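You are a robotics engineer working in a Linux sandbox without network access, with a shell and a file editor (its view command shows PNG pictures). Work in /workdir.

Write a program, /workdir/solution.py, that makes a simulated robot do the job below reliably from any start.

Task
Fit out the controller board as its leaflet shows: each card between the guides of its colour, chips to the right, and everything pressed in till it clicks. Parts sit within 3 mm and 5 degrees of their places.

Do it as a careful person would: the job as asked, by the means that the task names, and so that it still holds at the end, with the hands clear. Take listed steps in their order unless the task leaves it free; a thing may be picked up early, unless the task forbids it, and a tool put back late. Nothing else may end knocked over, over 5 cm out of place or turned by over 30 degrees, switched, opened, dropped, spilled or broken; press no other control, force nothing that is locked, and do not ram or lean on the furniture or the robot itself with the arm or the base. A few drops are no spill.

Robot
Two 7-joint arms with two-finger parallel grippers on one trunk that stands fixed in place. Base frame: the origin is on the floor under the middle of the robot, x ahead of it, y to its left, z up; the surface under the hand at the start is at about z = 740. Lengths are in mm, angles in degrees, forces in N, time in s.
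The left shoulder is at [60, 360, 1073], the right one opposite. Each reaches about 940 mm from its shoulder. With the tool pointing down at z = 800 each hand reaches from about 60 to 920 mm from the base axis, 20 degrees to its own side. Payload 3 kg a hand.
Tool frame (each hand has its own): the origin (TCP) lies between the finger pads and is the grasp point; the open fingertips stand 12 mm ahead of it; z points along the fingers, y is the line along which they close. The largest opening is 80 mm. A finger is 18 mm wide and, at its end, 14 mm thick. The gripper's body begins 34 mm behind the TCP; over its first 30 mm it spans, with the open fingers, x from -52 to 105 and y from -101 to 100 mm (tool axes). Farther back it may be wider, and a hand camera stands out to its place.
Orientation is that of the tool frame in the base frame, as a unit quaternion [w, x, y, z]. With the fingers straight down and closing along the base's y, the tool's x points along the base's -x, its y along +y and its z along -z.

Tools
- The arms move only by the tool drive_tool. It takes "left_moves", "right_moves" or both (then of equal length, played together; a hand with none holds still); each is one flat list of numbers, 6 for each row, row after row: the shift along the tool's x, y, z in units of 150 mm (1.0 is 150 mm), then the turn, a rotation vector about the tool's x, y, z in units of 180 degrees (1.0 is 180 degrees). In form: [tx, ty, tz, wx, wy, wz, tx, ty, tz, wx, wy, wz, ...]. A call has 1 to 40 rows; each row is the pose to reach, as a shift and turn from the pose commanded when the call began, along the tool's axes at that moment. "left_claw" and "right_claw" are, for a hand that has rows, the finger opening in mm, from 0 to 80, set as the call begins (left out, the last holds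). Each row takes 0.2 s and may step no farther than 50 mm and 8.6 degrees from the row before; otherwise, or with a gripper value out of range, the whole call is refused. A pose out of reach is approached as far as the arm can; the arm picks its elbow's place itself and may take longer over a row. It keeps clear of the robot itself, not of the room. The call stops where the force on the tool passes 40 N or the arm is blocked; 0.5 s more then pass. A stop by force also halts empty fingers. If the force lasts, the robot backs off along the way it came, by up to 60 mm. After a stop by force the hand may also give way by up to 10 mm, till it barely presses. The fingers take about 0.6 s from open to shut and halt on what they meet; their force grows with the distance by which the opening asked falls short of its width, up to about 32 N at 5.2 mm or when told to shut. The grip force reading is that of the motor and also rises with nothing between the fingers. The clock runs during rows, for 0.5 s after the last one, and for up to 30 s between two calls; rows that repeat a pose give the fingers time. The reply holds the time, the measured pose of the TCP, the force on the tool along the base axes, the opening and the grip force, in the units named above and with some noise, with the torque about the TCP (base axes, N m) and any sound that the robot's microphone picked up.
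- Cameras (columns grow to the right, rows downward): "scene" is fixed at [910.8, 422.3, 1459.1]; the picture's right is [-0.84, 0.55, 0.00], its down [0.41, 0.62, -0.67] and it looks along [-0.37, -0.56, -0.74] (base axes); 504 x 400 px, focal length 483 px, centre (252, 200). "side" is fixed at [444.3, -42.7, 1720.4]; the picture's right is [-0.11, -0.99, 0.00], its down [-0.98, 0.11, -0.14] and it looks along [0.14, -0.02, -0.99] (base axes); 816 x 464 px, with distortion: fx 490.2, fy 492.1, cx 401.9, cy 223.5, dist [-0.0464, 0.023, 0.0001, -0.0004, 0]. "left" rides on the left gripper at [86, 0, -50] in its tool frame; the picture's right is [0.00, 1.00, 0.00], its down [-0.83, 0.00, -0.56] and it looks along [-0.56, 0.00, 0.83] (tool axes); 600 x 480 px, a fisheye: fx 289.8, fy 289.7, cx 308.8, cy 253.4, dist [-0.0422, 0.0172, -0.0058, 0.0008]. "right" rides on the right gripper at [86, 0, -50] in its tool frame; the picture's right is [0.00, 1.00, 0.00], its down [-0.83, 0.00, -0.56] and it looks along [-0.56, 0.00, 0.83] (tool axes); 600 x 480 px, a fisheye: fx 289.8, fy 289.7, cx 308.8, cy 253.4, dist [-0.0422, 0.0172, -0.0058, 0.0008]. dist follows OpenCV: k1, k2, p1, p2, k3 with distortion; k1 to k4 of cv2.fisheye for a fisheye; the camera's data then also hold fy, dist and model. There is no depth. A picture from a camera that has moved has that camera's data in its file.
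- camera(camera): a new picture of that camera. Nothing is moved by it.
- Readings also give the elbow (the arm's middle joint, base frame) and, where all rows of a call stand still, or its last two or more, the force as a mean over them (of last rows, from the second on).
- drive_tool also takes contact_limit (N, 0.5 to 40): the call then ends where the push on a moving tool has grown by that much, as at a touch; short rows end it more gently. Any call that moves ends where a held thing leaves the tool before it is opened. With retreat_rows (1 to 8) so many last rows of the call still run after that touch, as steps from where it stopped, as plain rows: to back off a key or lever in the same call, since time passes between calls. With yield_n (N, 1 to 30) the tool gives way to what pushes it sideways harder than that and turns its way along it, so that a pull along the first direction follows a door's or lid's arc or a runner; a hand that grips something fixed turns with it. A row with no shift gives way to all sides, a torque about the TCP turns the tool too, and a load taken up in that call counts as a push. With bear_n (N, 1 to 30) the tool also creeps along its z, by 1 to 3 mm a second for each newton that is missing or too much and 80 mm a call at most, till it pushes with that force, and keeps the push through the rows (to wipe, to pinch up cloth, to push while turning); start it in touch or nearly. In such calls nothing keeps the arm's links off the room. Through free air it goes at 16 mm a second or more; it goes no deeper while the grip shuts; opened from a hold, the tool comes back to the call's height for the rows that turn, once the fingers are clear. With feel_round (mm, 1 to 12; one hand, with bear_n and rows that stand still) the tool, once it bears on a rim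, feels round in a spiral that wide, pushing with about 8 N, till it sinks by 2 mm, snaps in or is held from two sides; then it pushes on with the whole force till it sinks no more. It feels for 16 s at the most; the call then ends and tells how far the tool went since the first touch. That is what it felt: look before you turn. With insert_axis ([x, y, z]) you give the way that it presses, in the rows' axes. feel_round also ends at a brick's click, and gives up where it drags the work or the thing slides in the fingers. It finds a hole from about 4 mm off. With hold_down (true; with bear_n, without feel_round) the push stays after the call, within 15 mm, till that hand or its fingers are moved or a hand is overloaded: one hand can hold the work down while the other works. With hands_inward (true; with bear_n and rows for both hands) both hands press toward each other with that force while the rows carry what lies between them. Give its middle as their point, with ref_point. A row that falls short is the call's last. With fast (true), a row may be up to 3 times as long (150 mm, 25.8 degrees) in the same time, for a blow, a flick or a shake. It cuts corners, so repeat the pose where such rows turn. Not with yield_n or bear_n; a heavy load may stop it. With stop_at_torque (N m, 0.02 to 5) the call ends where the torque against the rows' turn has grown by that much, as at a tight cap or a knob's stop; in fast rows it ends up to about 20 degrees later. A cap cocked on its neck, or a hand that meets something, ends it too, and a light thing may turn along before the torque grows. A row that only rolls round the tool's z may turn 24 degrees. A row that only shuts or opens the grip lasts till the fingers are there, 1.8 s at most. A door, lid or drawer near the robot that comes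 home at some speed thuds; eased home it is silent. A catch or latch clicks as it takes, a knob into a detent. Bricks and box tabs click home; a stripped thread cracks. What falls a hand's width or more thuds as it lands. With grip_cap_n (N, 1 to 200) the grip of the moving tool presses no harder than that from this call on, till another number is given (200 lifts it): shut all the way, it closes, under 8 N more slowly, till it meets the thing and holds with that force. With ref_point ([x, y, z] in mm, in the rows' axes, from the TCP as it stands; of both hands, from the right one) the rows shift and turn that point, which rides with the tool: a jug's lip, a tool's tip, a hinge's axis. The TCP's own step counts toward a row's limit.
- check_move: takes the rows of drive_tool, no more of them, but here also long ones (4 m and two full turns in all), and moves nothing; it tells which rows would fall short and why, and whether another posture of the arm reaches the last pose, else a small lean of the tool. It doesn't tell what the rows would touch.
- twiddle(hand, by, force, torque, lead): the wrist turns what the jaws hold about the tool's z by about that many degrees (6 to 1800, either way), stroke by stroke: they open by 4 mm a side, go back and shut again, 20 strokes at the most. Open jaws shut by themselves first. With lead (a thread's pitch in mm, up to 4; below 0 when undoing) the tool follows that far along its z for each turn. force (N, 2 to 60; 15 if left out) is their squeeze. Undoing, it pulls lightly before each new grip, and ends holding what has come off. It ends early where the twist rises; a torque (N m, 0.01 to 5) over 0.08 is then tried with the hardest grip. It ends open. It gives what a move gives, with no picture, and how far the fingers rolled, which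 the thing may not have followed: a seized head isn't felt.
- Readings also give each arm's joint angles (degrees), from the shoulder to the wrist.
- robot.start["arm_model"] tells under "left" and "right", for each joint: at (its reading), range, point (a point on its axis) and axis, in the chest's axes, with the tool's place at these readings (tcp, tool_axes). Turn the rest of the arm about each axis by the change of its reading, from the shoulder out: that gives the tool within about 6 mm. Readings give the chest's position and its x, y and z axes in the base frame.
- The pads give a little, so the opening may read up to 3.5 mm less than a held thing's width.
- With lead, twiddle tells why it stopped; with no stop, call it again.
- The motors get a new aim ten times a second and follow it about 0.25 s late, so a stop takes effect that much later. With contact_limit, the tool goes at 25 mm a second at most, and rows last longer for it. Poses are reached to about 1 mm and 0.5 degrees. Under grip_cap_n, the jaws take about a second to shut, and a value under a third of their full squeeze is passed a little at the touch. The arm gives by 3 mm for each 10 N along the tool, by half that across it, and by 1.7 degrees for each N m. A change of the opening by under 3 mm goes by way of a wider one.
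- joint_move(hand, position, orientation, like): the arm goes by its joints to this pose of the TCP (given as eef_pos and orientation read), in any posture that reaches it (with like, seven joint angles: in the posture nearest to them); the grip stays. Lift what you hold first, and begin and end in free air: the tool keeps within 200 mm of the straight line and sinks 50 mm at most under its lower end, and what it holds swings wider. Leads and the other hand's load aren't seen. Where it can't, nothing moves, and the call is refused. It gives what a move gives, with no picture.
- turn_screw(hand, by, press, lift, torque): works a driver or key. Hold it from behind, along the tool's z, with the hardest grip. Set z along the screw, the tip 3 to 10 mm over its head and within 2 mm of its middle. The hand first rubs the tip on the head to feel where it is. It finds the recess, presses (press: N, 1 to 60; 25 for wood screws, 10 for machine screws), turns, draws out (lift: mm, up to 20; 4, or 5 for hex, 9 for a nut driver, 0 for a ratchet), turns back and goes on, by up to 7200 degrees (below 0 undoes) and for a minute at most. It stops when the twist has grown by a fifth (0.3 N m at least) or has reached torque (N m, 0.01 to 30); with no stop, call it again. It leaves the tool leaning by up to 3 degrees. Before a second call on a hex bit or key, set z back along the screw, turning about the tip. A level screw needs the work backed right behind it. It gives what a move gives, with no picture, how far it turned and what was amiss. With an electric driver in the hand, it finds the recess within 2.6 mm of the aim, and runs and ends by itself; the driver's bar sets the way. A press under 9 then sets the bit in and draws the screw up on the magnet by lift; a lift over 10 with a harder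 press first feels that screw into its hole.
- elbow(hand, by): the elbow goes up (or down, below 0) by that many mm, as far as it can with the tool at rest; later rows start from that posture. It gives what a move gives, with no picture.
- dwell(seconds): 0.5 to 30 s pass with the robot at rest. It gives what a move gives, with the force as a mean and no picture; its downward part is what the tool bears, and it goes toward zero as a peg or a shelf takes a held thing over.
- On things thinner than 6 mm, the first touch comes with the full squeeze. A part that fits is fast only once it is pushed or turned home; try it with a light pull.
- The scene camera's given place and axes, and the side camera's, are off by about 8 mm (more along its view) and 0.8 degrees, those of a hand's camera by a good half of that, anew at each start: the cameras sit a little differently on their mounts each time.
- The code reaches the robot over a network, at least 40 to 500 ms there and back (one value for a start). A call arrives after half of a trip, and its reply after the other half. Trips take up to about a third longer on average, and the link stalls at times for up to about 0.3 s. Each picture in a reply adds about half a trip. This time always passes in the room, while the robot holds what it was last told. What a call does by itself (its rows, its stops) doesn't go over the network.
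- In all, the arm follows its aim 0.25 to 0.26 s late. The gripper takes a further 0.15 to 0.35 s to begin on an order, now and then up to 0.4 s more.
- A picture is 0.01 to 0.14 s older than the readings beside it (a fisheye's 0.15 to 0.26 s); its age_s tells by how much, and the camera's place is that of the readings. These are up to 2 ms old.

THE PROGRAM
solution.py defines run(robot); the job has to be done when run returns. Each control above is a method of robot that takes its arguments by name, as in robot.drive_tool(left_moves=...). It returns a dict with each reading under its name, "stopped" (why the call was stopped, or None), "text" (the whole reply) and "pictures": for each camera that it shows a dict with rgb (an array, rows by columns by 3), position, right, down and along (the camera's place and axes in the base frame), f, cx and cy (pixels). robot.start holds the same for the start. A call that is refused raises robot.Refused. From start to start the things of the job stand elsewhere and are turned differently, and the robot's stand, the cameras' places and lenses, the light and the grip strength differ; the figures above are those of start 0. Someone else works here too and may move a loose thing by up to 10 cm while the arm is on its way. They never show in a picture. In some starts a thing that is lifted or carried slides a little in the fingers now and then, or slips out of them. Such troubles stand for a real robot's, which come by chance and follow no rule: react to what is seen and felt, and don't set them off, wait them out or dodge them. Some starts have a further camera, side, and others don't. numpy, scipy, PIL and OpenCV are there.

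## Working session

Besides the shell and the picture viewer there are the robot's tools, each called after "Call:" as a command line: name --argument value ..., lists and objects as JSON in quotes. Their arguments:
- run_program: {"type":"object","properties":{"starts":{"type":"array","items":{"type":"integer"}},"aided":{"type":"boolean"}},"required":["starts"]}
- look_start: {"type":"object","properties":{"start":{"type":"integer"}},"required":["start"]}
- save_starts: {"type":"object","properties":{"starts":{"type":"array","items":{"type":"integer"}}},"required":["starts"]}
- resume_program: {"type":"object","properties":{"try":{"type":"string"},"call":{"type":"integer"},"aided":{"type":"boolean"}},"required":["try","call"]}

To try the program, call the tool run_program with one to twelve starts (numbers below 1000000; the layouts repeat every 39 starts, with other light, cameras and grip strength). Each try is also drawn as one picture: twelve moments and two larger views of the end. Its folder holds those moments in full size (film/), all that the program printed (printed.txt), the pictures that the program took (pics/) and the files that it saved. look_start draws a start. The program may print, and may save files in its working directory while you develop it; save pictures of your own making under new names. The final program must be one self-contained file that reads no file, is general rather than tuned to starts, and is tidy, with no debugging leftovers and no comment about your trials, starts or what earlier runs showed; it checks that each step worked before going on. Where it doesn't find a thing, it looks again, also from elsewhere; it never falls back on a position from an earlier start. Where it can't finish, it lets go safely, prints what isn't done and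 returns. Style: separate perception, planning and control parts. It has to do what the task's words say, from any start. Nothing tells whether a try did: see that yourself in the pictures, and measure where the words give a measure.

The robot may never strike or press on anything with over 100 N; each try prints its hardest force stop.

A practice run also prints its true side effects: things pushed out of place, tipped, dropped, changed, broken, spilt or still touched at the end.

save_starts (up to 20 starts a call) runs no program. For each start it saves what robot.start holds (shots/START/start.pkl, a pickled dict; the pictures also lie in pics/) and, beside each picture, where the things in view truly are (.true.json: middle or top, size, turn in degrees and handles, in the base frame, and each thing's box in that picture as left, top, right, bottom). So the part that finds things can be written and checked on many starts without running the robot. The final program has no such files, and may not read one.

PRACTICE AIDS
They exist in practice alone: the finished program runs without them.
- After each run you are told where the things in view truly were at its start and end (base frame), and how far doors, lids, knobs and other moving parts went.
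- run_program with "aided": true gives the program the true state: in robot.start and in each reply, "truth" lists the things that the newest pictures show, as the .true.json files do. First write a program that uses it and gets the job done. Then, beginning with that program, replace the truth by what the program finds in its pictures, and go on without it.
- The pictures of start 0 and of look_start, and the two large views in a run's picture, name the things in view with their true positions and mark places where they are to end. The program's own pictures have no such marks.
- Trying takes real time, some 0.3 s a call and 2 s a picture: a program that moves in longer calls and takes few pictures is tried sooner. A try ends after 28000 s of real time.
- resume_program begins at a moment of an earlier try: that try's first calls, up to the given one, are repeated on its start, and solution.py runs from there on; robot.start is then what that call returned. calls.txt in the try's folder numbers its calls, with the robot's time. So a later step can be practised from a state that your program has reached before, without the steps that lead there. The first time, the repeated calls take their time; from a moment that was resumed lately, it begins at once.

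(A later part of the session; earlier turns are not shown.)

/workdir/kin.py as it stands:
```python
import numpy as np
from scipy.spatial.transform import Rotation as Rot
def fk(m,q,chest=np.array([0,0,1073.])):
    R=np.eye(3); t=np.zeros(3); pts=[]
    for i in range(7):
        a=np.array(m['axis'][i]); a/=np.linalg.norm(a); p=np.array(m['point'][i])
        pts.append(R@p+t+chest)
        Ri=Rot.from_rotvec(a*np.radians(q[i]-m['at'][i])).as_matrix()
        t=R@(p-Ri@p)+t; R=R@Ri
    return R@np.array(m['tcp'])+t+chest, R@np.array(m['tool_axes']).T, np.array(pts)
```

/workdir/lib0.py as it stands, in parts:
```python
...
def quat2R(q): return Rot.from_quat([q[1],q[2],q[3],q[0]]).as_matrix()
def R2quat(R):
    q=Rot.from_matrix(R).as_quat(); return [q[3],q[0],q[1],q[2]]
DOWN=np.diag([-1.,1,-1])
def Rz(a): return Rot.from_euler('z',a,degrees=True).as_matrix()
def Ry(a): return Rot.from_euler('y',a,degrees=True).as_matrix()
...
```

View /workdir/v/a.png

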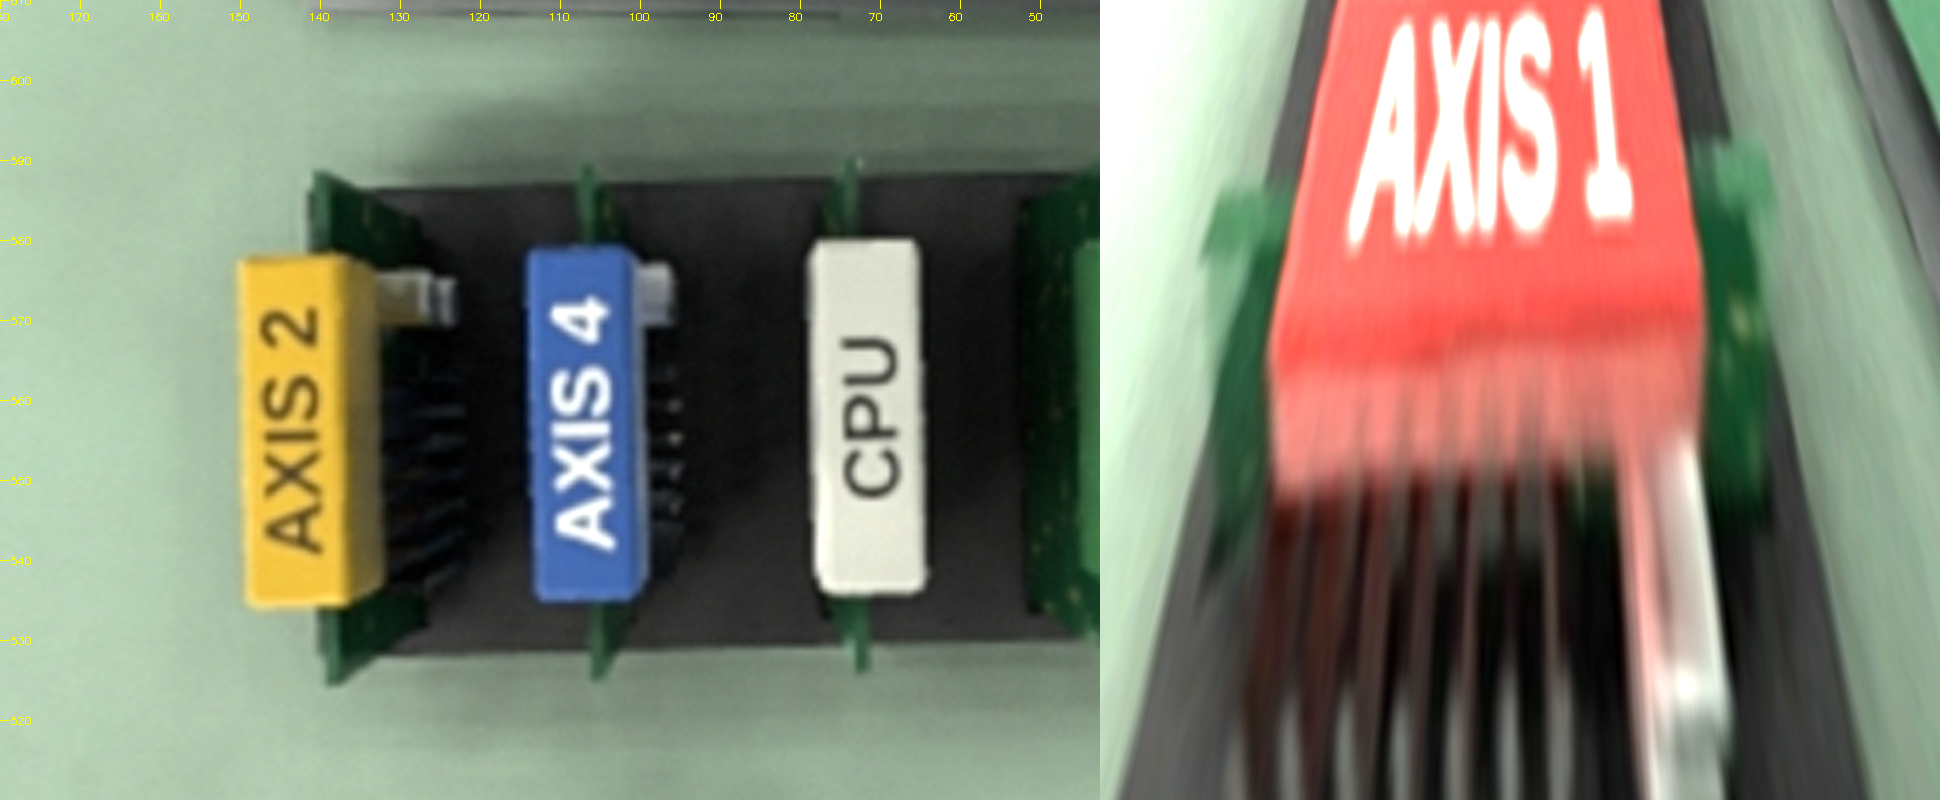

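```bash
cd /workdir; cat > lib1.py <<'E'
from lib0 import *
from kin import fk
from scipy.optimize import least_squares
def ik(m,p,R,q0):
    lo,hi=np.array(m['range']).T
    def f(q):
        a,b,pts=fk(m,q); s,e,w=pts[0],pts[3],pts[4]
        n=np.cross(w-s,[0,0,1.]); n/=np.linalg.norm(n)
        return np.r_[a-p,Rot.from_matrix(b@R.T).as_rotvec(degrees=True)*5,(e-s)@n*.01,q[2]*.002]
    s=least_squares(f,np.clip(q0,lo+1,hi-1),bounds=(lo,hi)); return s.x,np.linalg.norm(s.fun[:6])
class Arm3:
    def __init__(s,robot,name):
        s.r=robot; s.n=name; s.m=robot.start['arm_model'][name]; s.note(robot.start,True)
    def note(s,r,reset=False,tag=''):
        s.last=r; s.mp=np.array(r[s.n+'_eef_pos']); s.mR=quat2R(r[s.n+'_orientation']); s.q=np.array(r[s.n+'_joint angles'])
        if reset or r['stopped']: s.p,s.R=s.mp.copy(),s.mR.copy()
        if tag:
            extra=[l for l in r['text'].split('\n') if not any(l.startswith(x) for x in ('left_','right_','chest','t:','left joints','right joints'))]
            print(f"{r['t']:6.1f} {tag:10s}",s.mp,'err',(s.mp-s.p).round(1),Rot.from_matrix(s.mR@s.R.T).as_rotvec(degrees=True).round(1),'F',r[s.n+'_wrist_force'],'w',r[s.n+'_grip_width'],r[s.n+'_grasp_force'],*extra)
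        return r
    def jump(s,p,R,q7=None):
        q0=np.array([10,30,0,110,0,50,s.q[6] if q7 is None else q7]); q,e=ik(s.m,np.array(p,float),R,q0)
        q1=s.q
        r=s.r.joint_move(hand=s.n,position=[float(x) for x in p],orientation=[float(x) for x in R2quat(R)],like=[float(x) for x in q])
        s.p,s.R=np.array(p,float),R; s.note(r,tag='jump'); print('       q',q.round(0),'got',s.q.round(0),'maxdq',abs(q-q1).max().round(),'ikerr',round(e,1))
    def go(s,p=None,R=None,step=40,ang=7.5,hold=0,claw=None,tag='go',**kw):
        p=s.p if p is None else np.array(p,float); R=s.R if R is None else R
        d=s.R.T@(p-s.p); w=Rot.from_matrix(s.R.T@R).as_rotvec(degrees=True)
        n=max(1,int(np.ceil(max(np.linalg.norm(d)/step,np.linalg.norm(w)/ang))))
        rows=[]
        for k in list(range(1,n+1))+[n]*hold: rows+=list(d*k/n/150)+list(w*k/n/180)
        a={s.n+'_moves':[float(x) for x in rows]}
        if claw is not None: a[s.n+'_claw']=claw
        r=s.r.drive_tool(**a,**kw); s.p,s.R=p,R
        return s.note(r,reset='bear_n' in kw,tag=tag)
    def trim(s,p,R):
        p=np.array(p,float)
        for i in range(3):
            e=p-s.mp
            if np.linalg.norm(e[:2])<.25: break
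            s.go(s.p+e,R@s.mR.T@s.R,tag='trim')
    def up(s,d,**kw): return s.go(s.p+[0,0,d],**kw)
    def feel(s,n=20,w=3):
        return s.go(hold=1,bear_n=n,feel_round=w,insert_axis=[float(x) for x in s.R.T@[0,0,-1.]],tag='feel')
    def shot(s,name):
        pic=dict(s.r.camera(camera=s.n)['pictures'][s.n]); pickle.dump(pic,open(name+'.pkl','wb'))
    def show(s,*names):
        for t in s.r.camera(camera='scene').get('truth',[]):
            if any(n in t['name'] for n in names): print('      TRUTH',t['name'],t['centre'],t['yaw'],t['tilt'],t['foot_top_z'])
E
cat > solution.py <<'E'
import sys; sys.path.insert(0,'/workdir')
from lib1 import *
def insert(A,xy,z0,R,w,n=20):
    A.go([*xy,z0+6],R); A.trim([*xy,z0+6],R); A.shot('pre%d'%A.last['t'])
    A.up(-12,contact_limit=4,step=3,tag='touch')
    A.feel(n); A.shot('post%d'%A.last['t'])
    A.up(4,step=1,contact_limit=6,tag='pull')
    A.go(claw=w,hold=1,tag='open'); A.up(80)
def run(robot):
    L=Arm3(robot,'left'); A=Arm3(robot,'right')
    v={485:0,557:1,637:2}[int(robot.start['left_eef_pos'][0])]
    t0=time.time()
    if v==0:
        # card
        R=Rz(1)@DOWN
        L.jump([558,72,880],R); L.go([558,72,822],claw=30,hold=1); L.trim([558,72,822],R); L.go(claw=0,tag='close'); L.shot('held0'); L.up(80); L.shot('held1')
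        L.jump([738,136.4,905],DOWN)
        L.go([738,136.4,885]); L.trim([738,136.4,885],DOWN); L.shot('pre')
        L.up(-62,contact_limit=4,step=5,tag='touch'); L.shot('pre2'); L.feel(25); L.shot('post')
        L.up(4,step=1,contact_limit=6,tag='pull'); L.go(claw=30,hold=1); L.up(80); L.show('white')
        L.jump([450,350,1000],DOWN)
        # relay
        R=Rz(86)@DOWN
        A.jump([457,-83,850],R); A.go([457,-83,777],claw=40,hold=1); A.trim([457,-83,777],R); A.go(claw=0,tag='close'); A.up(80); A.shot('held2')
        A.jump([763,-104.4,860],DOWN)
        insert(A,(763,-104.4),765.5+37,DOWN,30); A.show('relay')
    if v==1:
        L.jump([450,350,1000],DOWN)
        # tilt limits
        for tilt in (0,-30,-40,-50,45,55,65):
            R=Rz(90)@Ry(-tilt)@DOWN if tilt<=0 else Rz(-90)@Ry(-tilt)@DOWN
            A.jump([520,-330,820],R,q7=-70 if tilt<=0 else 90)
            if tilt==0: A.go(claw=0)
            A.go([520,-330,795]); A.up(-50,contact_limit=3,step=5,tag=f'touch{tilt}'); A.up(50)
    if v==2:
        L.jump([450,350,1000],DOWN)
        A.jump([403,-237,850],DOWN); A.go([403,-237,779],claw=50,hold=1); A.trim([403,-237,779],DOWN); A.go(claw=0,tag='close'); A.up(80); A.shot('held3')
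        A.jump([760.3,-152.6,860],DOWN); insert(A,(761.3,-152.6),763+39,DOWN,40); A.show('capac')
        R=Rz(-56)@DOWN
        A.jump([649,-228,850],R); A.go([649,-228,768],claw=30,hold=1); A.trim([649,-228,768],R); A.go(claw=0,tag='close'); A.up(80); A.shot('held4')
        R=Rz(-90)@DOWN
        A.jump([665,-49.5,860],R); insert(A,(665,-49.5),765+28,R,25); A.show('green l')
    print('real',time.time()-t0)
E
```

```text
(no output)
```

Call:
run_program --starts '[0,39,78]' --aided true

```text
start 0: the program ran to its end; ended at 54 s after 45 calls; force stops 5, the hardest at 47 N; side effects: none; picture: runs/009_start0/film.png
truly, at the start (base frame, mm): white circuit card middle [558.0, 73.0, 787.0], turned -89.0 degrees; red circuit card middle [560.0, -1.0, 787.0], turned -89.0 degrees; yellow circuit card middle [556.0, 143.0, 787.0], turned -89.0 degrees; green circuit card middle [559.0, 35.0, 787.0], turned -89.0 degrees; blue circuit card middle [557.0, 107.0, 787.0], turned -89.0 degrees; relay middle [457.0, -83.0, 762.0], turned -4.0 degrees; blade fuse middle [749.0, -277.0, 744.0], turned 133.0 degrees; relay middle [438.0, 124.0, 762.0], turned 49.0 degrees; blade fuse middle [573.0, -301.0, 744.0], turned 40.0 degrees; green loop plug middle [649.0, -228.0, 759.0], turned -56.0 degrees; orange loop plug middle [659.0, -291.0, 759.0], turned -84.0 degrees; capacitor middle [403.0, -237.0, 763.0], turned 34.0 degrees; memory cell middle [483.0, -150.0, 757.0], turned 23.0 degrees; card stand middle [558.0, 75.0, 753.0], turned -89.0 degrees; parts block middle [575.0, -118.0, 747.0], turned -90.0 degrees
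truly, at the end (base frame, mm): white circuit card middle [558.0, 70.0, 787.0], turned -89.0 degrees; red circuit card middle [560.0, -3.0, 787.0], turned -89.0 degrees; yellow circuit card middle [557.0, 141.0, 787.0], turned -89.0 degrees; green circuit card middle [559.0, 33.0, 787.0], turned -89.0 degrees; blue circuit card middle [558.0, 105.0, 787.0], turned -89.0 degrees; relay middle [763.0, -105.0, 777.0], turned -90.0 degrees; blade fuse middle [749.0, -277.0, 744.0], turned 133.0 degrees; relay middle [438.0, 124.0, 762.0], turned 49.0 degrees; blade fuse middle [573.0, -301.0, 744.0], turned 40.0 degrees; green loop plug middle [649.0, -228.0, 759.0], turned -56.0 degrees; orange loop plug middle [659.0, -291.0, 759.0], turned -84.0 degrees; capacitor middle [403.0, -237.0, 763.0], turned 34.0 degrees; memory cell middle [483.0, -150.0, 757.0], turned 23.0 degrees; controller leaflet middle [931.0, -19.0, 873.0], turned -88.0 degrees; parts block middle [575.0, -118.0, 747.0], turned -90.0 degrees; card stand middle [558.0, 72.0, 753.0], turned -89.0 degrees
 39.9 0.1 stops so far: 5, the hardest at 47 N
  37.9 close      [456.7 -83.5 776.9] err [-0.2  0.5  0.1] [-0.2  0.   0. ] F [0.0, 0.3, 0.2] w 20.7 31.8 stops so far: 5, the hardest at 47 N
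  38.9 go         [457.1 -84.2 855.3] err [ 0.2 -0.2 -1.5] [-0.2  0.1  0. ] F [0.2, -0.3, -0.5] w 20.7 32.0 stops so far: 5, the hardest at 47 N
  41.9 jump       [ 762.7 -104.1  859.7] err [-0.3  0.3 -0.3] [ 0.   0.  -0.1] F [0.5, 0.3, -0.3] w 20.7 32.0 stops so far: 5, the hardest at 47 N
       q [20. 50.  0. 74. -0. 56. 20.] got [20. 50.  0. 74. -0. 56. 20.] maxdq 70.0 ikerr 0.0
  43.0 go         [ 762.5 -104.8  808.4] err [-0.5 -0.4 -0.1] [0. 0. 0.] F [-0.3, -0.5, -1.0] w 20.7 31.7 stops so far: 5, the hardest at 47 N
  43.8 trim       [ 762.9 -104.1  808.6] err [-0.6 -0.1  0. ] [0. 0. 0.] F [-0.3, -0.7, 0.1] w 20.7 32.4 stops so far: 5, the hardest at 47 N
  44.5 trim       [ 763.  -104.1  808.7] err [-0.6  0.2  0.2] [0. 0. 0.] F [-0.1, 0.6, -0.7] w 20.7 31.8 stops so far: 5, the hardest at 47 N
  45.3 trim       [ 763.7 -104.4  808.4] err [0.1 0.2 0.1] [0. 0. 0.] F [0.8, -0.4, -0.3] w 20.7 31.4 stops so far: 5, the hardest at 47 N
  47.0 touch      [ 763.3 -104.9  801.7] err [0. 0. 0.] [0. 0. 0.] F [0.1, -0.4, 0.4] w 20.7 32.4 stops so far: 5, the hardest at 47 N stopped in row 4 (right hand): the force on the tool changed by as much as was asked; the commanded pose now lies on the row's line, as far along as the tool got
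  50.2 feel       [ 762.4 -104.7  791.9] err [0. 0. 0.] [0. 0. 0.] F [0.0, -0.2, -0.8] w 20.7 32.0 the right tool went since the first touch: [-1.0, 0.0, -9.6] heard: snap stops so far: 5, the hardest at 47 N stopped in row 2 (right hand): it sank and bears again, or is held from two sides; the commanded pose is now the measured one
  51.8 pull       [ 762.4 -104.7  791.9] err [0. 0. 0.] [0. 0. 0.] F [-0.1, -0.3, -0.3] w 20.7 31.8 stops so far: 5, the hardest at 47 N stopped in row 4 (right hand): the force on the tool changed by as much as was asked; the commanded pose now lies on the row's line, as far along as the tool got
  53.1 open       [ 762.4 -104.6  791.9] err [0.  0.1 0. ] [0. 0. 0.] F [-0.1, 0.2, 0.2] w 29.4 0.1 stops so far: 5, the hardest at 47 N
  54.1 go         [ 762.3 -104.7  871.7] err [-0.1  0.  -0.2] [0. 0. 0.] F [0.5, -0.2, -0.8] w 29.4 0.0 stops so far: 5, the hardest at 47 N
      TRUTH relay [763.0, -105.0, 777.0] -90.0 0 [755.0, 799.0]
      TRUTH relay [438.0, 124.0, 762.0] 49.0 0 [740.0, 784.0]
real 85.75242304801941

start 39: the program ran to its end; ended at 49 s after 30 calls; force stops 4, the hardest at 40 N; side effects: none; picture: runs/009_start39/film.png
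truly, at the start (base frame, mm): white circuit card middle [558.0, 72.0, 787.0], turned -89.0 degrees; red circuit card middle [560.0, -1.0, 787.0], turned -89.0 degrees; yellow circuit card middle [556.0, 143.0, 787.0], turned -89.0 degrees; green circuit card middle [559.0, 35.0, 787.0], turned -89.0 degrees; blue circuit card middle [557.0, 107.0, 787.0], turned -89.0 degrees; relay middle [457.0, -83.0, 762.0], turned -4.0 degrees; blade fuse middle [749.0, -277.0, 744.0], turned 133.0 degrees; relay middle [438.0, 124.0, 762.0], turned 49.0 degrees; blade fuse middle [573.0, -301.0, 744.0], turned 40.0 degrees; green loop plug middle [649.0, -228.0, 759.0], turned -56.0 degrees; orange loop plug middle [659.0, -292.0, 759.0], turned -84.0 degrees; capacitor middle [403.0, -237.0, 763.0], turned 34.0 degrees; memory cell middle [483.0, -150.0, 757.0], turned 23.0 degrees; card stand middle [558.0, 74.0, 753.0], turned -89.0 degrees; parts block middle [575.0, -119.0, 747.0], turned -90.0 degrees
truly, at the end (base frame, mm): white circuit card middle [558.0, 72.0, 787.0], turned -89.0 degrees; red circuit card middle [560.0, -1.0, 787.0], turned -89.0 degrees; yellow circuit card middle [556.0, 143.0, 787.0], turned -89.0 degrees; green circuit card middle [559.0, 35.0, 787.0], turned -89.0 degrees; blue circuit card middle [557.0, 107.0, 787.0], turned -89.0 degrees; relay middle [457.0, -83.0, 762.0], turned -4.0 degrees; blade fuse middle [749.0, -277.0, 744.0], turned 133.0 degrees; relay middle [438.0, 124.0, 762.0], turned 49.0 degrees; blade fuse middle [573.0, -301.0, 744.0], turned 40.0 degrees; green loop plug middle [649.0, -228.0, 759.0], turned -56.0 degrees; orange loop plug middle [659.0, -292.0, 759.0], turned -84.0 degrees; capacitor middle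 [394.0, -231.0, 763.0], turned 38.0 degrees; memory cell middle [483.0, -150.0, 757.0], turned 23.0 degrees; parts block middle [575.0, -119.0, 747.0], turned -90.0 degrees; force sensor middle [585.0, 525.0, 752.0], turned -90.0 degrees; stop button middle [665.0, 520.0, 752.0], turned -90.0 degrees
0.6, 0.7, 0.4] w 0.2 0.0 stops so far: 1, the hardest at 40 N stopped in row 7 (right hand): the force on the tool changed by as much as was asked; the commanded pose now lies on the row's line, as far along as the tool got
  38.5 go         [ 517.4 -331.4  817.6] err [-3.2 -1.2 -0.6] [-0.   0.1  0.1] F [0.1, -0.4, -0.9] w 0.2 0.1 stops so far: 1, the hardest at 40 N
  40.5 jump       [ 493.6 -330.8  785.5] err [0. 0. 0.] [0. 0. 0.] F [0.1, -0.5, 2.3] w 0.2 0.0 stops so far: 2, the hardest at 40 N stopped (right hand): the force on the tool passed its limit at 40 N (the readings are from after the stop); the commanded pose is now the measured one
       q [ 85.  54. -61. 133.  -4.  43. 119.] got [ 44.  33. -26. 129. -33.  57.  30.] maxdq 112.0 ikerr 0.0
  41.5 go         [ 521.1 -330.8  795. ] err [ 1.1 -0.8  0. ] [-0.4  0.1  0.1] F [0.4, -0.2, 1.0] w 0.2 0.1 stops so far: 2, the hardest at 40 N
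  43.0 touch55    [ 520.5 -331.3  786. ] err [0. 0. 0.] [0. 0. 0.] F [-0.1, -0.5, -0.5] w 0.2 0.1 stops so far: 2, the hardest at 40 N stopped in row 4 (right hand): the force on the tool changed by as much as was asked; the commanded pose now lies on the row's line, as far along as the tool got
  44.1 go         [ 521.9 -329.4  836.1] err [1.4 1.9 0.1] [ 0.2 -0.1  0. ] F [-0.1, 0.2, 0.7] w 0.2 0.0 stops so far: 2, the hardest at 40 N
  45.9 jump       [ 496.5 -329.7  797.3] err [0. 0. 0.] [0. 0. 0.] F [0.1, 0.0, 0.8] w 0.2 0.0 stops so far: 3, the hardest at 40 N stopped (right hand): the force on the tool passed its limit at 40 N (the readings are from after the stop); the commanded pose is now the measured one
       q [ 89.  64. -62. 130.  -2.  49. 119.] got [ 54.  37. -34. 127. -26.  60.  46.] maxdq 94.0 ikerr 0.0
  46.9 go         [ 503.2 -330.1  796.8] err [0. 0. 0.] [0. 0. 0.] F [-1.3, -0.6, 0.2] w 0.2 0.0 stops so far: 4, the hardest at 40 N stopped in row 1 (right hand): the force on the tool passed its limit at 40 N (the readings are from after the stop); the commanded pose is now the measured one
  48.0 touch65    [ 503.2 -329.9  796.9] err [0. 0. 0.] [0. 0. 0.] F [0.4, -0.5, -0.5] w 0.2 0.1 stops so far: 4, the hardest at 40 N stopped in row 2 (right hand): the force on the tool changed by as much as was asked; the commanded pose now lies on the row's line, as far along as the tool got
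  49.2 go         [ 499.3 -328.7  844.9] err [-3.9  1.2 -2. ] [-0.2  0.   0. ] F [0.1, -0.9, -0.1] w 0.2 0.0 stops so far: 4, the hardest at 40 N
real 49.75886559486389

start 78: the program ran to its end; ended at 45 s after 40 calls; force stops 0; side effects: none; picture: runs/009_start78/film.png
truly, at the start (base frame, mm): white circuit card middle [558.0, 73.0, 787.0], turned -89.0 degrees; red circuit card middle [560.0, -1.0, 787.0], turned -89.0 degrees; yellow circuit card middle [556.0, 143.0, 787.0], turned -89.0 degrees; green circuit card middle [559.0, 35.0, 787.0], turned -89.0 degrees; blue circuit card middle [557.0, 107.0, 787.0], turned -89.0 degrees; relay middle [457.0, -83.0, 762.0], turned -4.0 degrees; blade fuse middle [749.0, -277.0, 744.0], turned 133.0 degrees; relay middle [438.0, 124.0, 762.0], turned 49.0 degrees; blade fuse middle [573.0, -301.0, 744.0], turned 40.0 degrees; green loop plug middle [649.0, -228.0, 759.0], turned -56.0 degrees; orange loop plug middle [659.0, -291.0, 759.0], turned -84.0 degrees; capacitor middle [403.0, -237.0, 763.0], turned 34.0 degrees; memory cell middle [483.0, -150.0, 757.0], turned 23.0 degrees; parts block middle [575.0, -118.0, 747.0], turned -90.0 degrees; card stand middle [558.0, 75.0, 753.0], turned -89.0 degrees; controller leaflet middle [931.0, -19.0, 873.0], turned -88.0 degrees
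truly, at the end (base frame, mm): white circuit card middle [558.0, 73.0, 787.0], turned -89.0 degrees; red circuit card middle [560.0, -1.0, 787.0], turned -89.0 degrees; yellow circuit card middle [556.0, 143.0, 787.0], turned -89.0 degrees; green circuit card middle [559.0, 35.0, 787.0], turned -89.0 degrees; blue circuit card middle [557.0, 107.0, 787.0], turned -89.0 degrees; relay middle [457.0, -83.0, 762.0], turned -4.0 degrees; blade fuse middle [749.0, -277.0, 744.0], turned 133.0 degrees; relay middle [438.0, 124.0, 762.0], turned 49.0 degrees; blade fuse middle [573.0, -301.0, 744.0], turned 40.0 degrees; green loop plug middle [665.0, -49.0, 774.0], turned -90.0 degrees; orange loop plug middle [659.0, -291.0, 759.0], turned -84.0 degrees; capacitor middle [760.0, -153.0, 776.0], turned 34.0 degrees; memory cell middle [483.0, -150.0, 757.0], turned 23.0 degrees; parts block middle [575.0, -118.0, 747.0], turned -90.0 degrees; card stand middle [558.0, 75.0, 753.0], turned -89.0 degrees; controller leaflet middle [931.0, -19.0, 873.0], turned -88.0 degrees
F [-0.1, 0.6, -0.7] w 39.7 0.0
  25.5 go         [ 760.  -154.9  870.6] err [-0.6 -2.3 -2.1] [ 0.   0.1 -0. ] F [0.6, 0.3, -1.0] w 39.7 0.0
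      TRUTH capacitor [760.0, -153.0, 776.0] 34.0 0 [753.0, 799.0]
  27.6 jump       [ 648.9 -228.   850.8] err [-0.1  0.   0.8] [-0.1 -0.1  0.1] F [0.7, -0.1, -0.4] w 39.7 0.1
       q [ 13.  28.  -0. 116.   0.  37.  69.] got [ 14.  28.  -1. 116.   0.  37.  68.] maxdq 52.0 ikerr 0.0
  29.0 go         [ 650.5 -228.6  766.5] err [ 1.5 -0.6 -1.5] [-0.1  0.1  0.1] F [0.4, 0.6, -0.6] w 29.7 0.0
  29.8 trim       [ 649.1 -228.1  768.7] err [ 1.6 -0.7 -0.8] [-0.2  0.1  0.1] F [-0.5, 0.2, 0.6] w 29.7 0.1
  30.9 close      [ 649.1 -228.1  768.5] err [ 1.6 -0.7 -1. ] [-0.2  0.1  0.1] F [0.3, 0.1, -1.0] w 13.0 35.5
  31.9 go         [ 649.8 -227.6  848.6] err [ 2.3 -0.2 -0.9] [-0.3  0.2  0.1] F [0.4, -0.1, -0.8] w 13.0 35.1
  34.2 jump       [665.  -49.4 859.9] err [ 0.   0.1 -0.1] [0.1 0.1 0.3] F [0.6, 0.4, 0.0] w 13.0 35.0
       q [ 27.  37.  -0.  96.   0.  46. 117.] got [ 28.  38.  -1.  96.   1.  46. 116.] maxdq 49.0 ikerr 0.0
  35.1 go         [665.5 -48.3 800.1] err [0.5 1.2 1.1] [0.2 0.2 0.3] F [-0.4, -0.3, 0.7] w 13.0 34.9
  35.9 trim       [663.8 -50.7 798.9] err [-0.7  0.   1. ] [-0.   0.   0.2] F [-0.3, 0.1, -0.3] w 13.0 35.0
  36.6 trim       [665.2 -49.6 798.3] err [-0.5 -0.1  0.3] [ 0.2 -0.  -0. ] F [0.8, 0.4, -0.4] w 13.0 34.6
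  38.2 touch      [664.9 -49.4 791.3] err [0. 0. 0.] [0. 0. 0.] F [0.0, -0.4, -0.3] w 13.0 34.8 stopped in row 4 (right hand): the force on the tool changed by as much as was asked; the commanded pose now lies on the row's line, as far along as the tool got
  41.4 feel       [665.  -49.6 783.2] err [0. 0. 0.] [0. 0. 0.] F [1.9, 0.2, -1.1] w 13.0 34.7 the right tool went since the first touch: [0.0, -0.1, -8.0] heard: snap stopped in row 2 (right hand): it sank and bears again, or is held from two sides; the commanded pose is now the measured one
  43.1 pull       [665.1 -49.6 783.3] err [0. 0. 0.] [0. 0. 0.] F [-1.3, -0.3, -0.9] w 13.0 34.8 stopped in row 4 (right hand): the force on the tool changed by as much as was asked; the commanded pose now lies on the row's line, as far along as the tool got
  44.2 open       [666.  -49.2 783. ] err [ 0.9  0.4 -0.3] [0. 0. 0.] F [0.1, -0.1, -0.1] w 24.9 0.0
  45.2 go         [665.4 -49.8 862.8] err [ 0.3 -0.2 -0.5] [0. 0. 0.] F [-0.4, 0.2, -0.7] w 24.9 0.0
      TRUTH green loop plug [665.0, -49.0, 774.0] -90.0 0 [755.0, 793.0]
real 79.9000461101532
```

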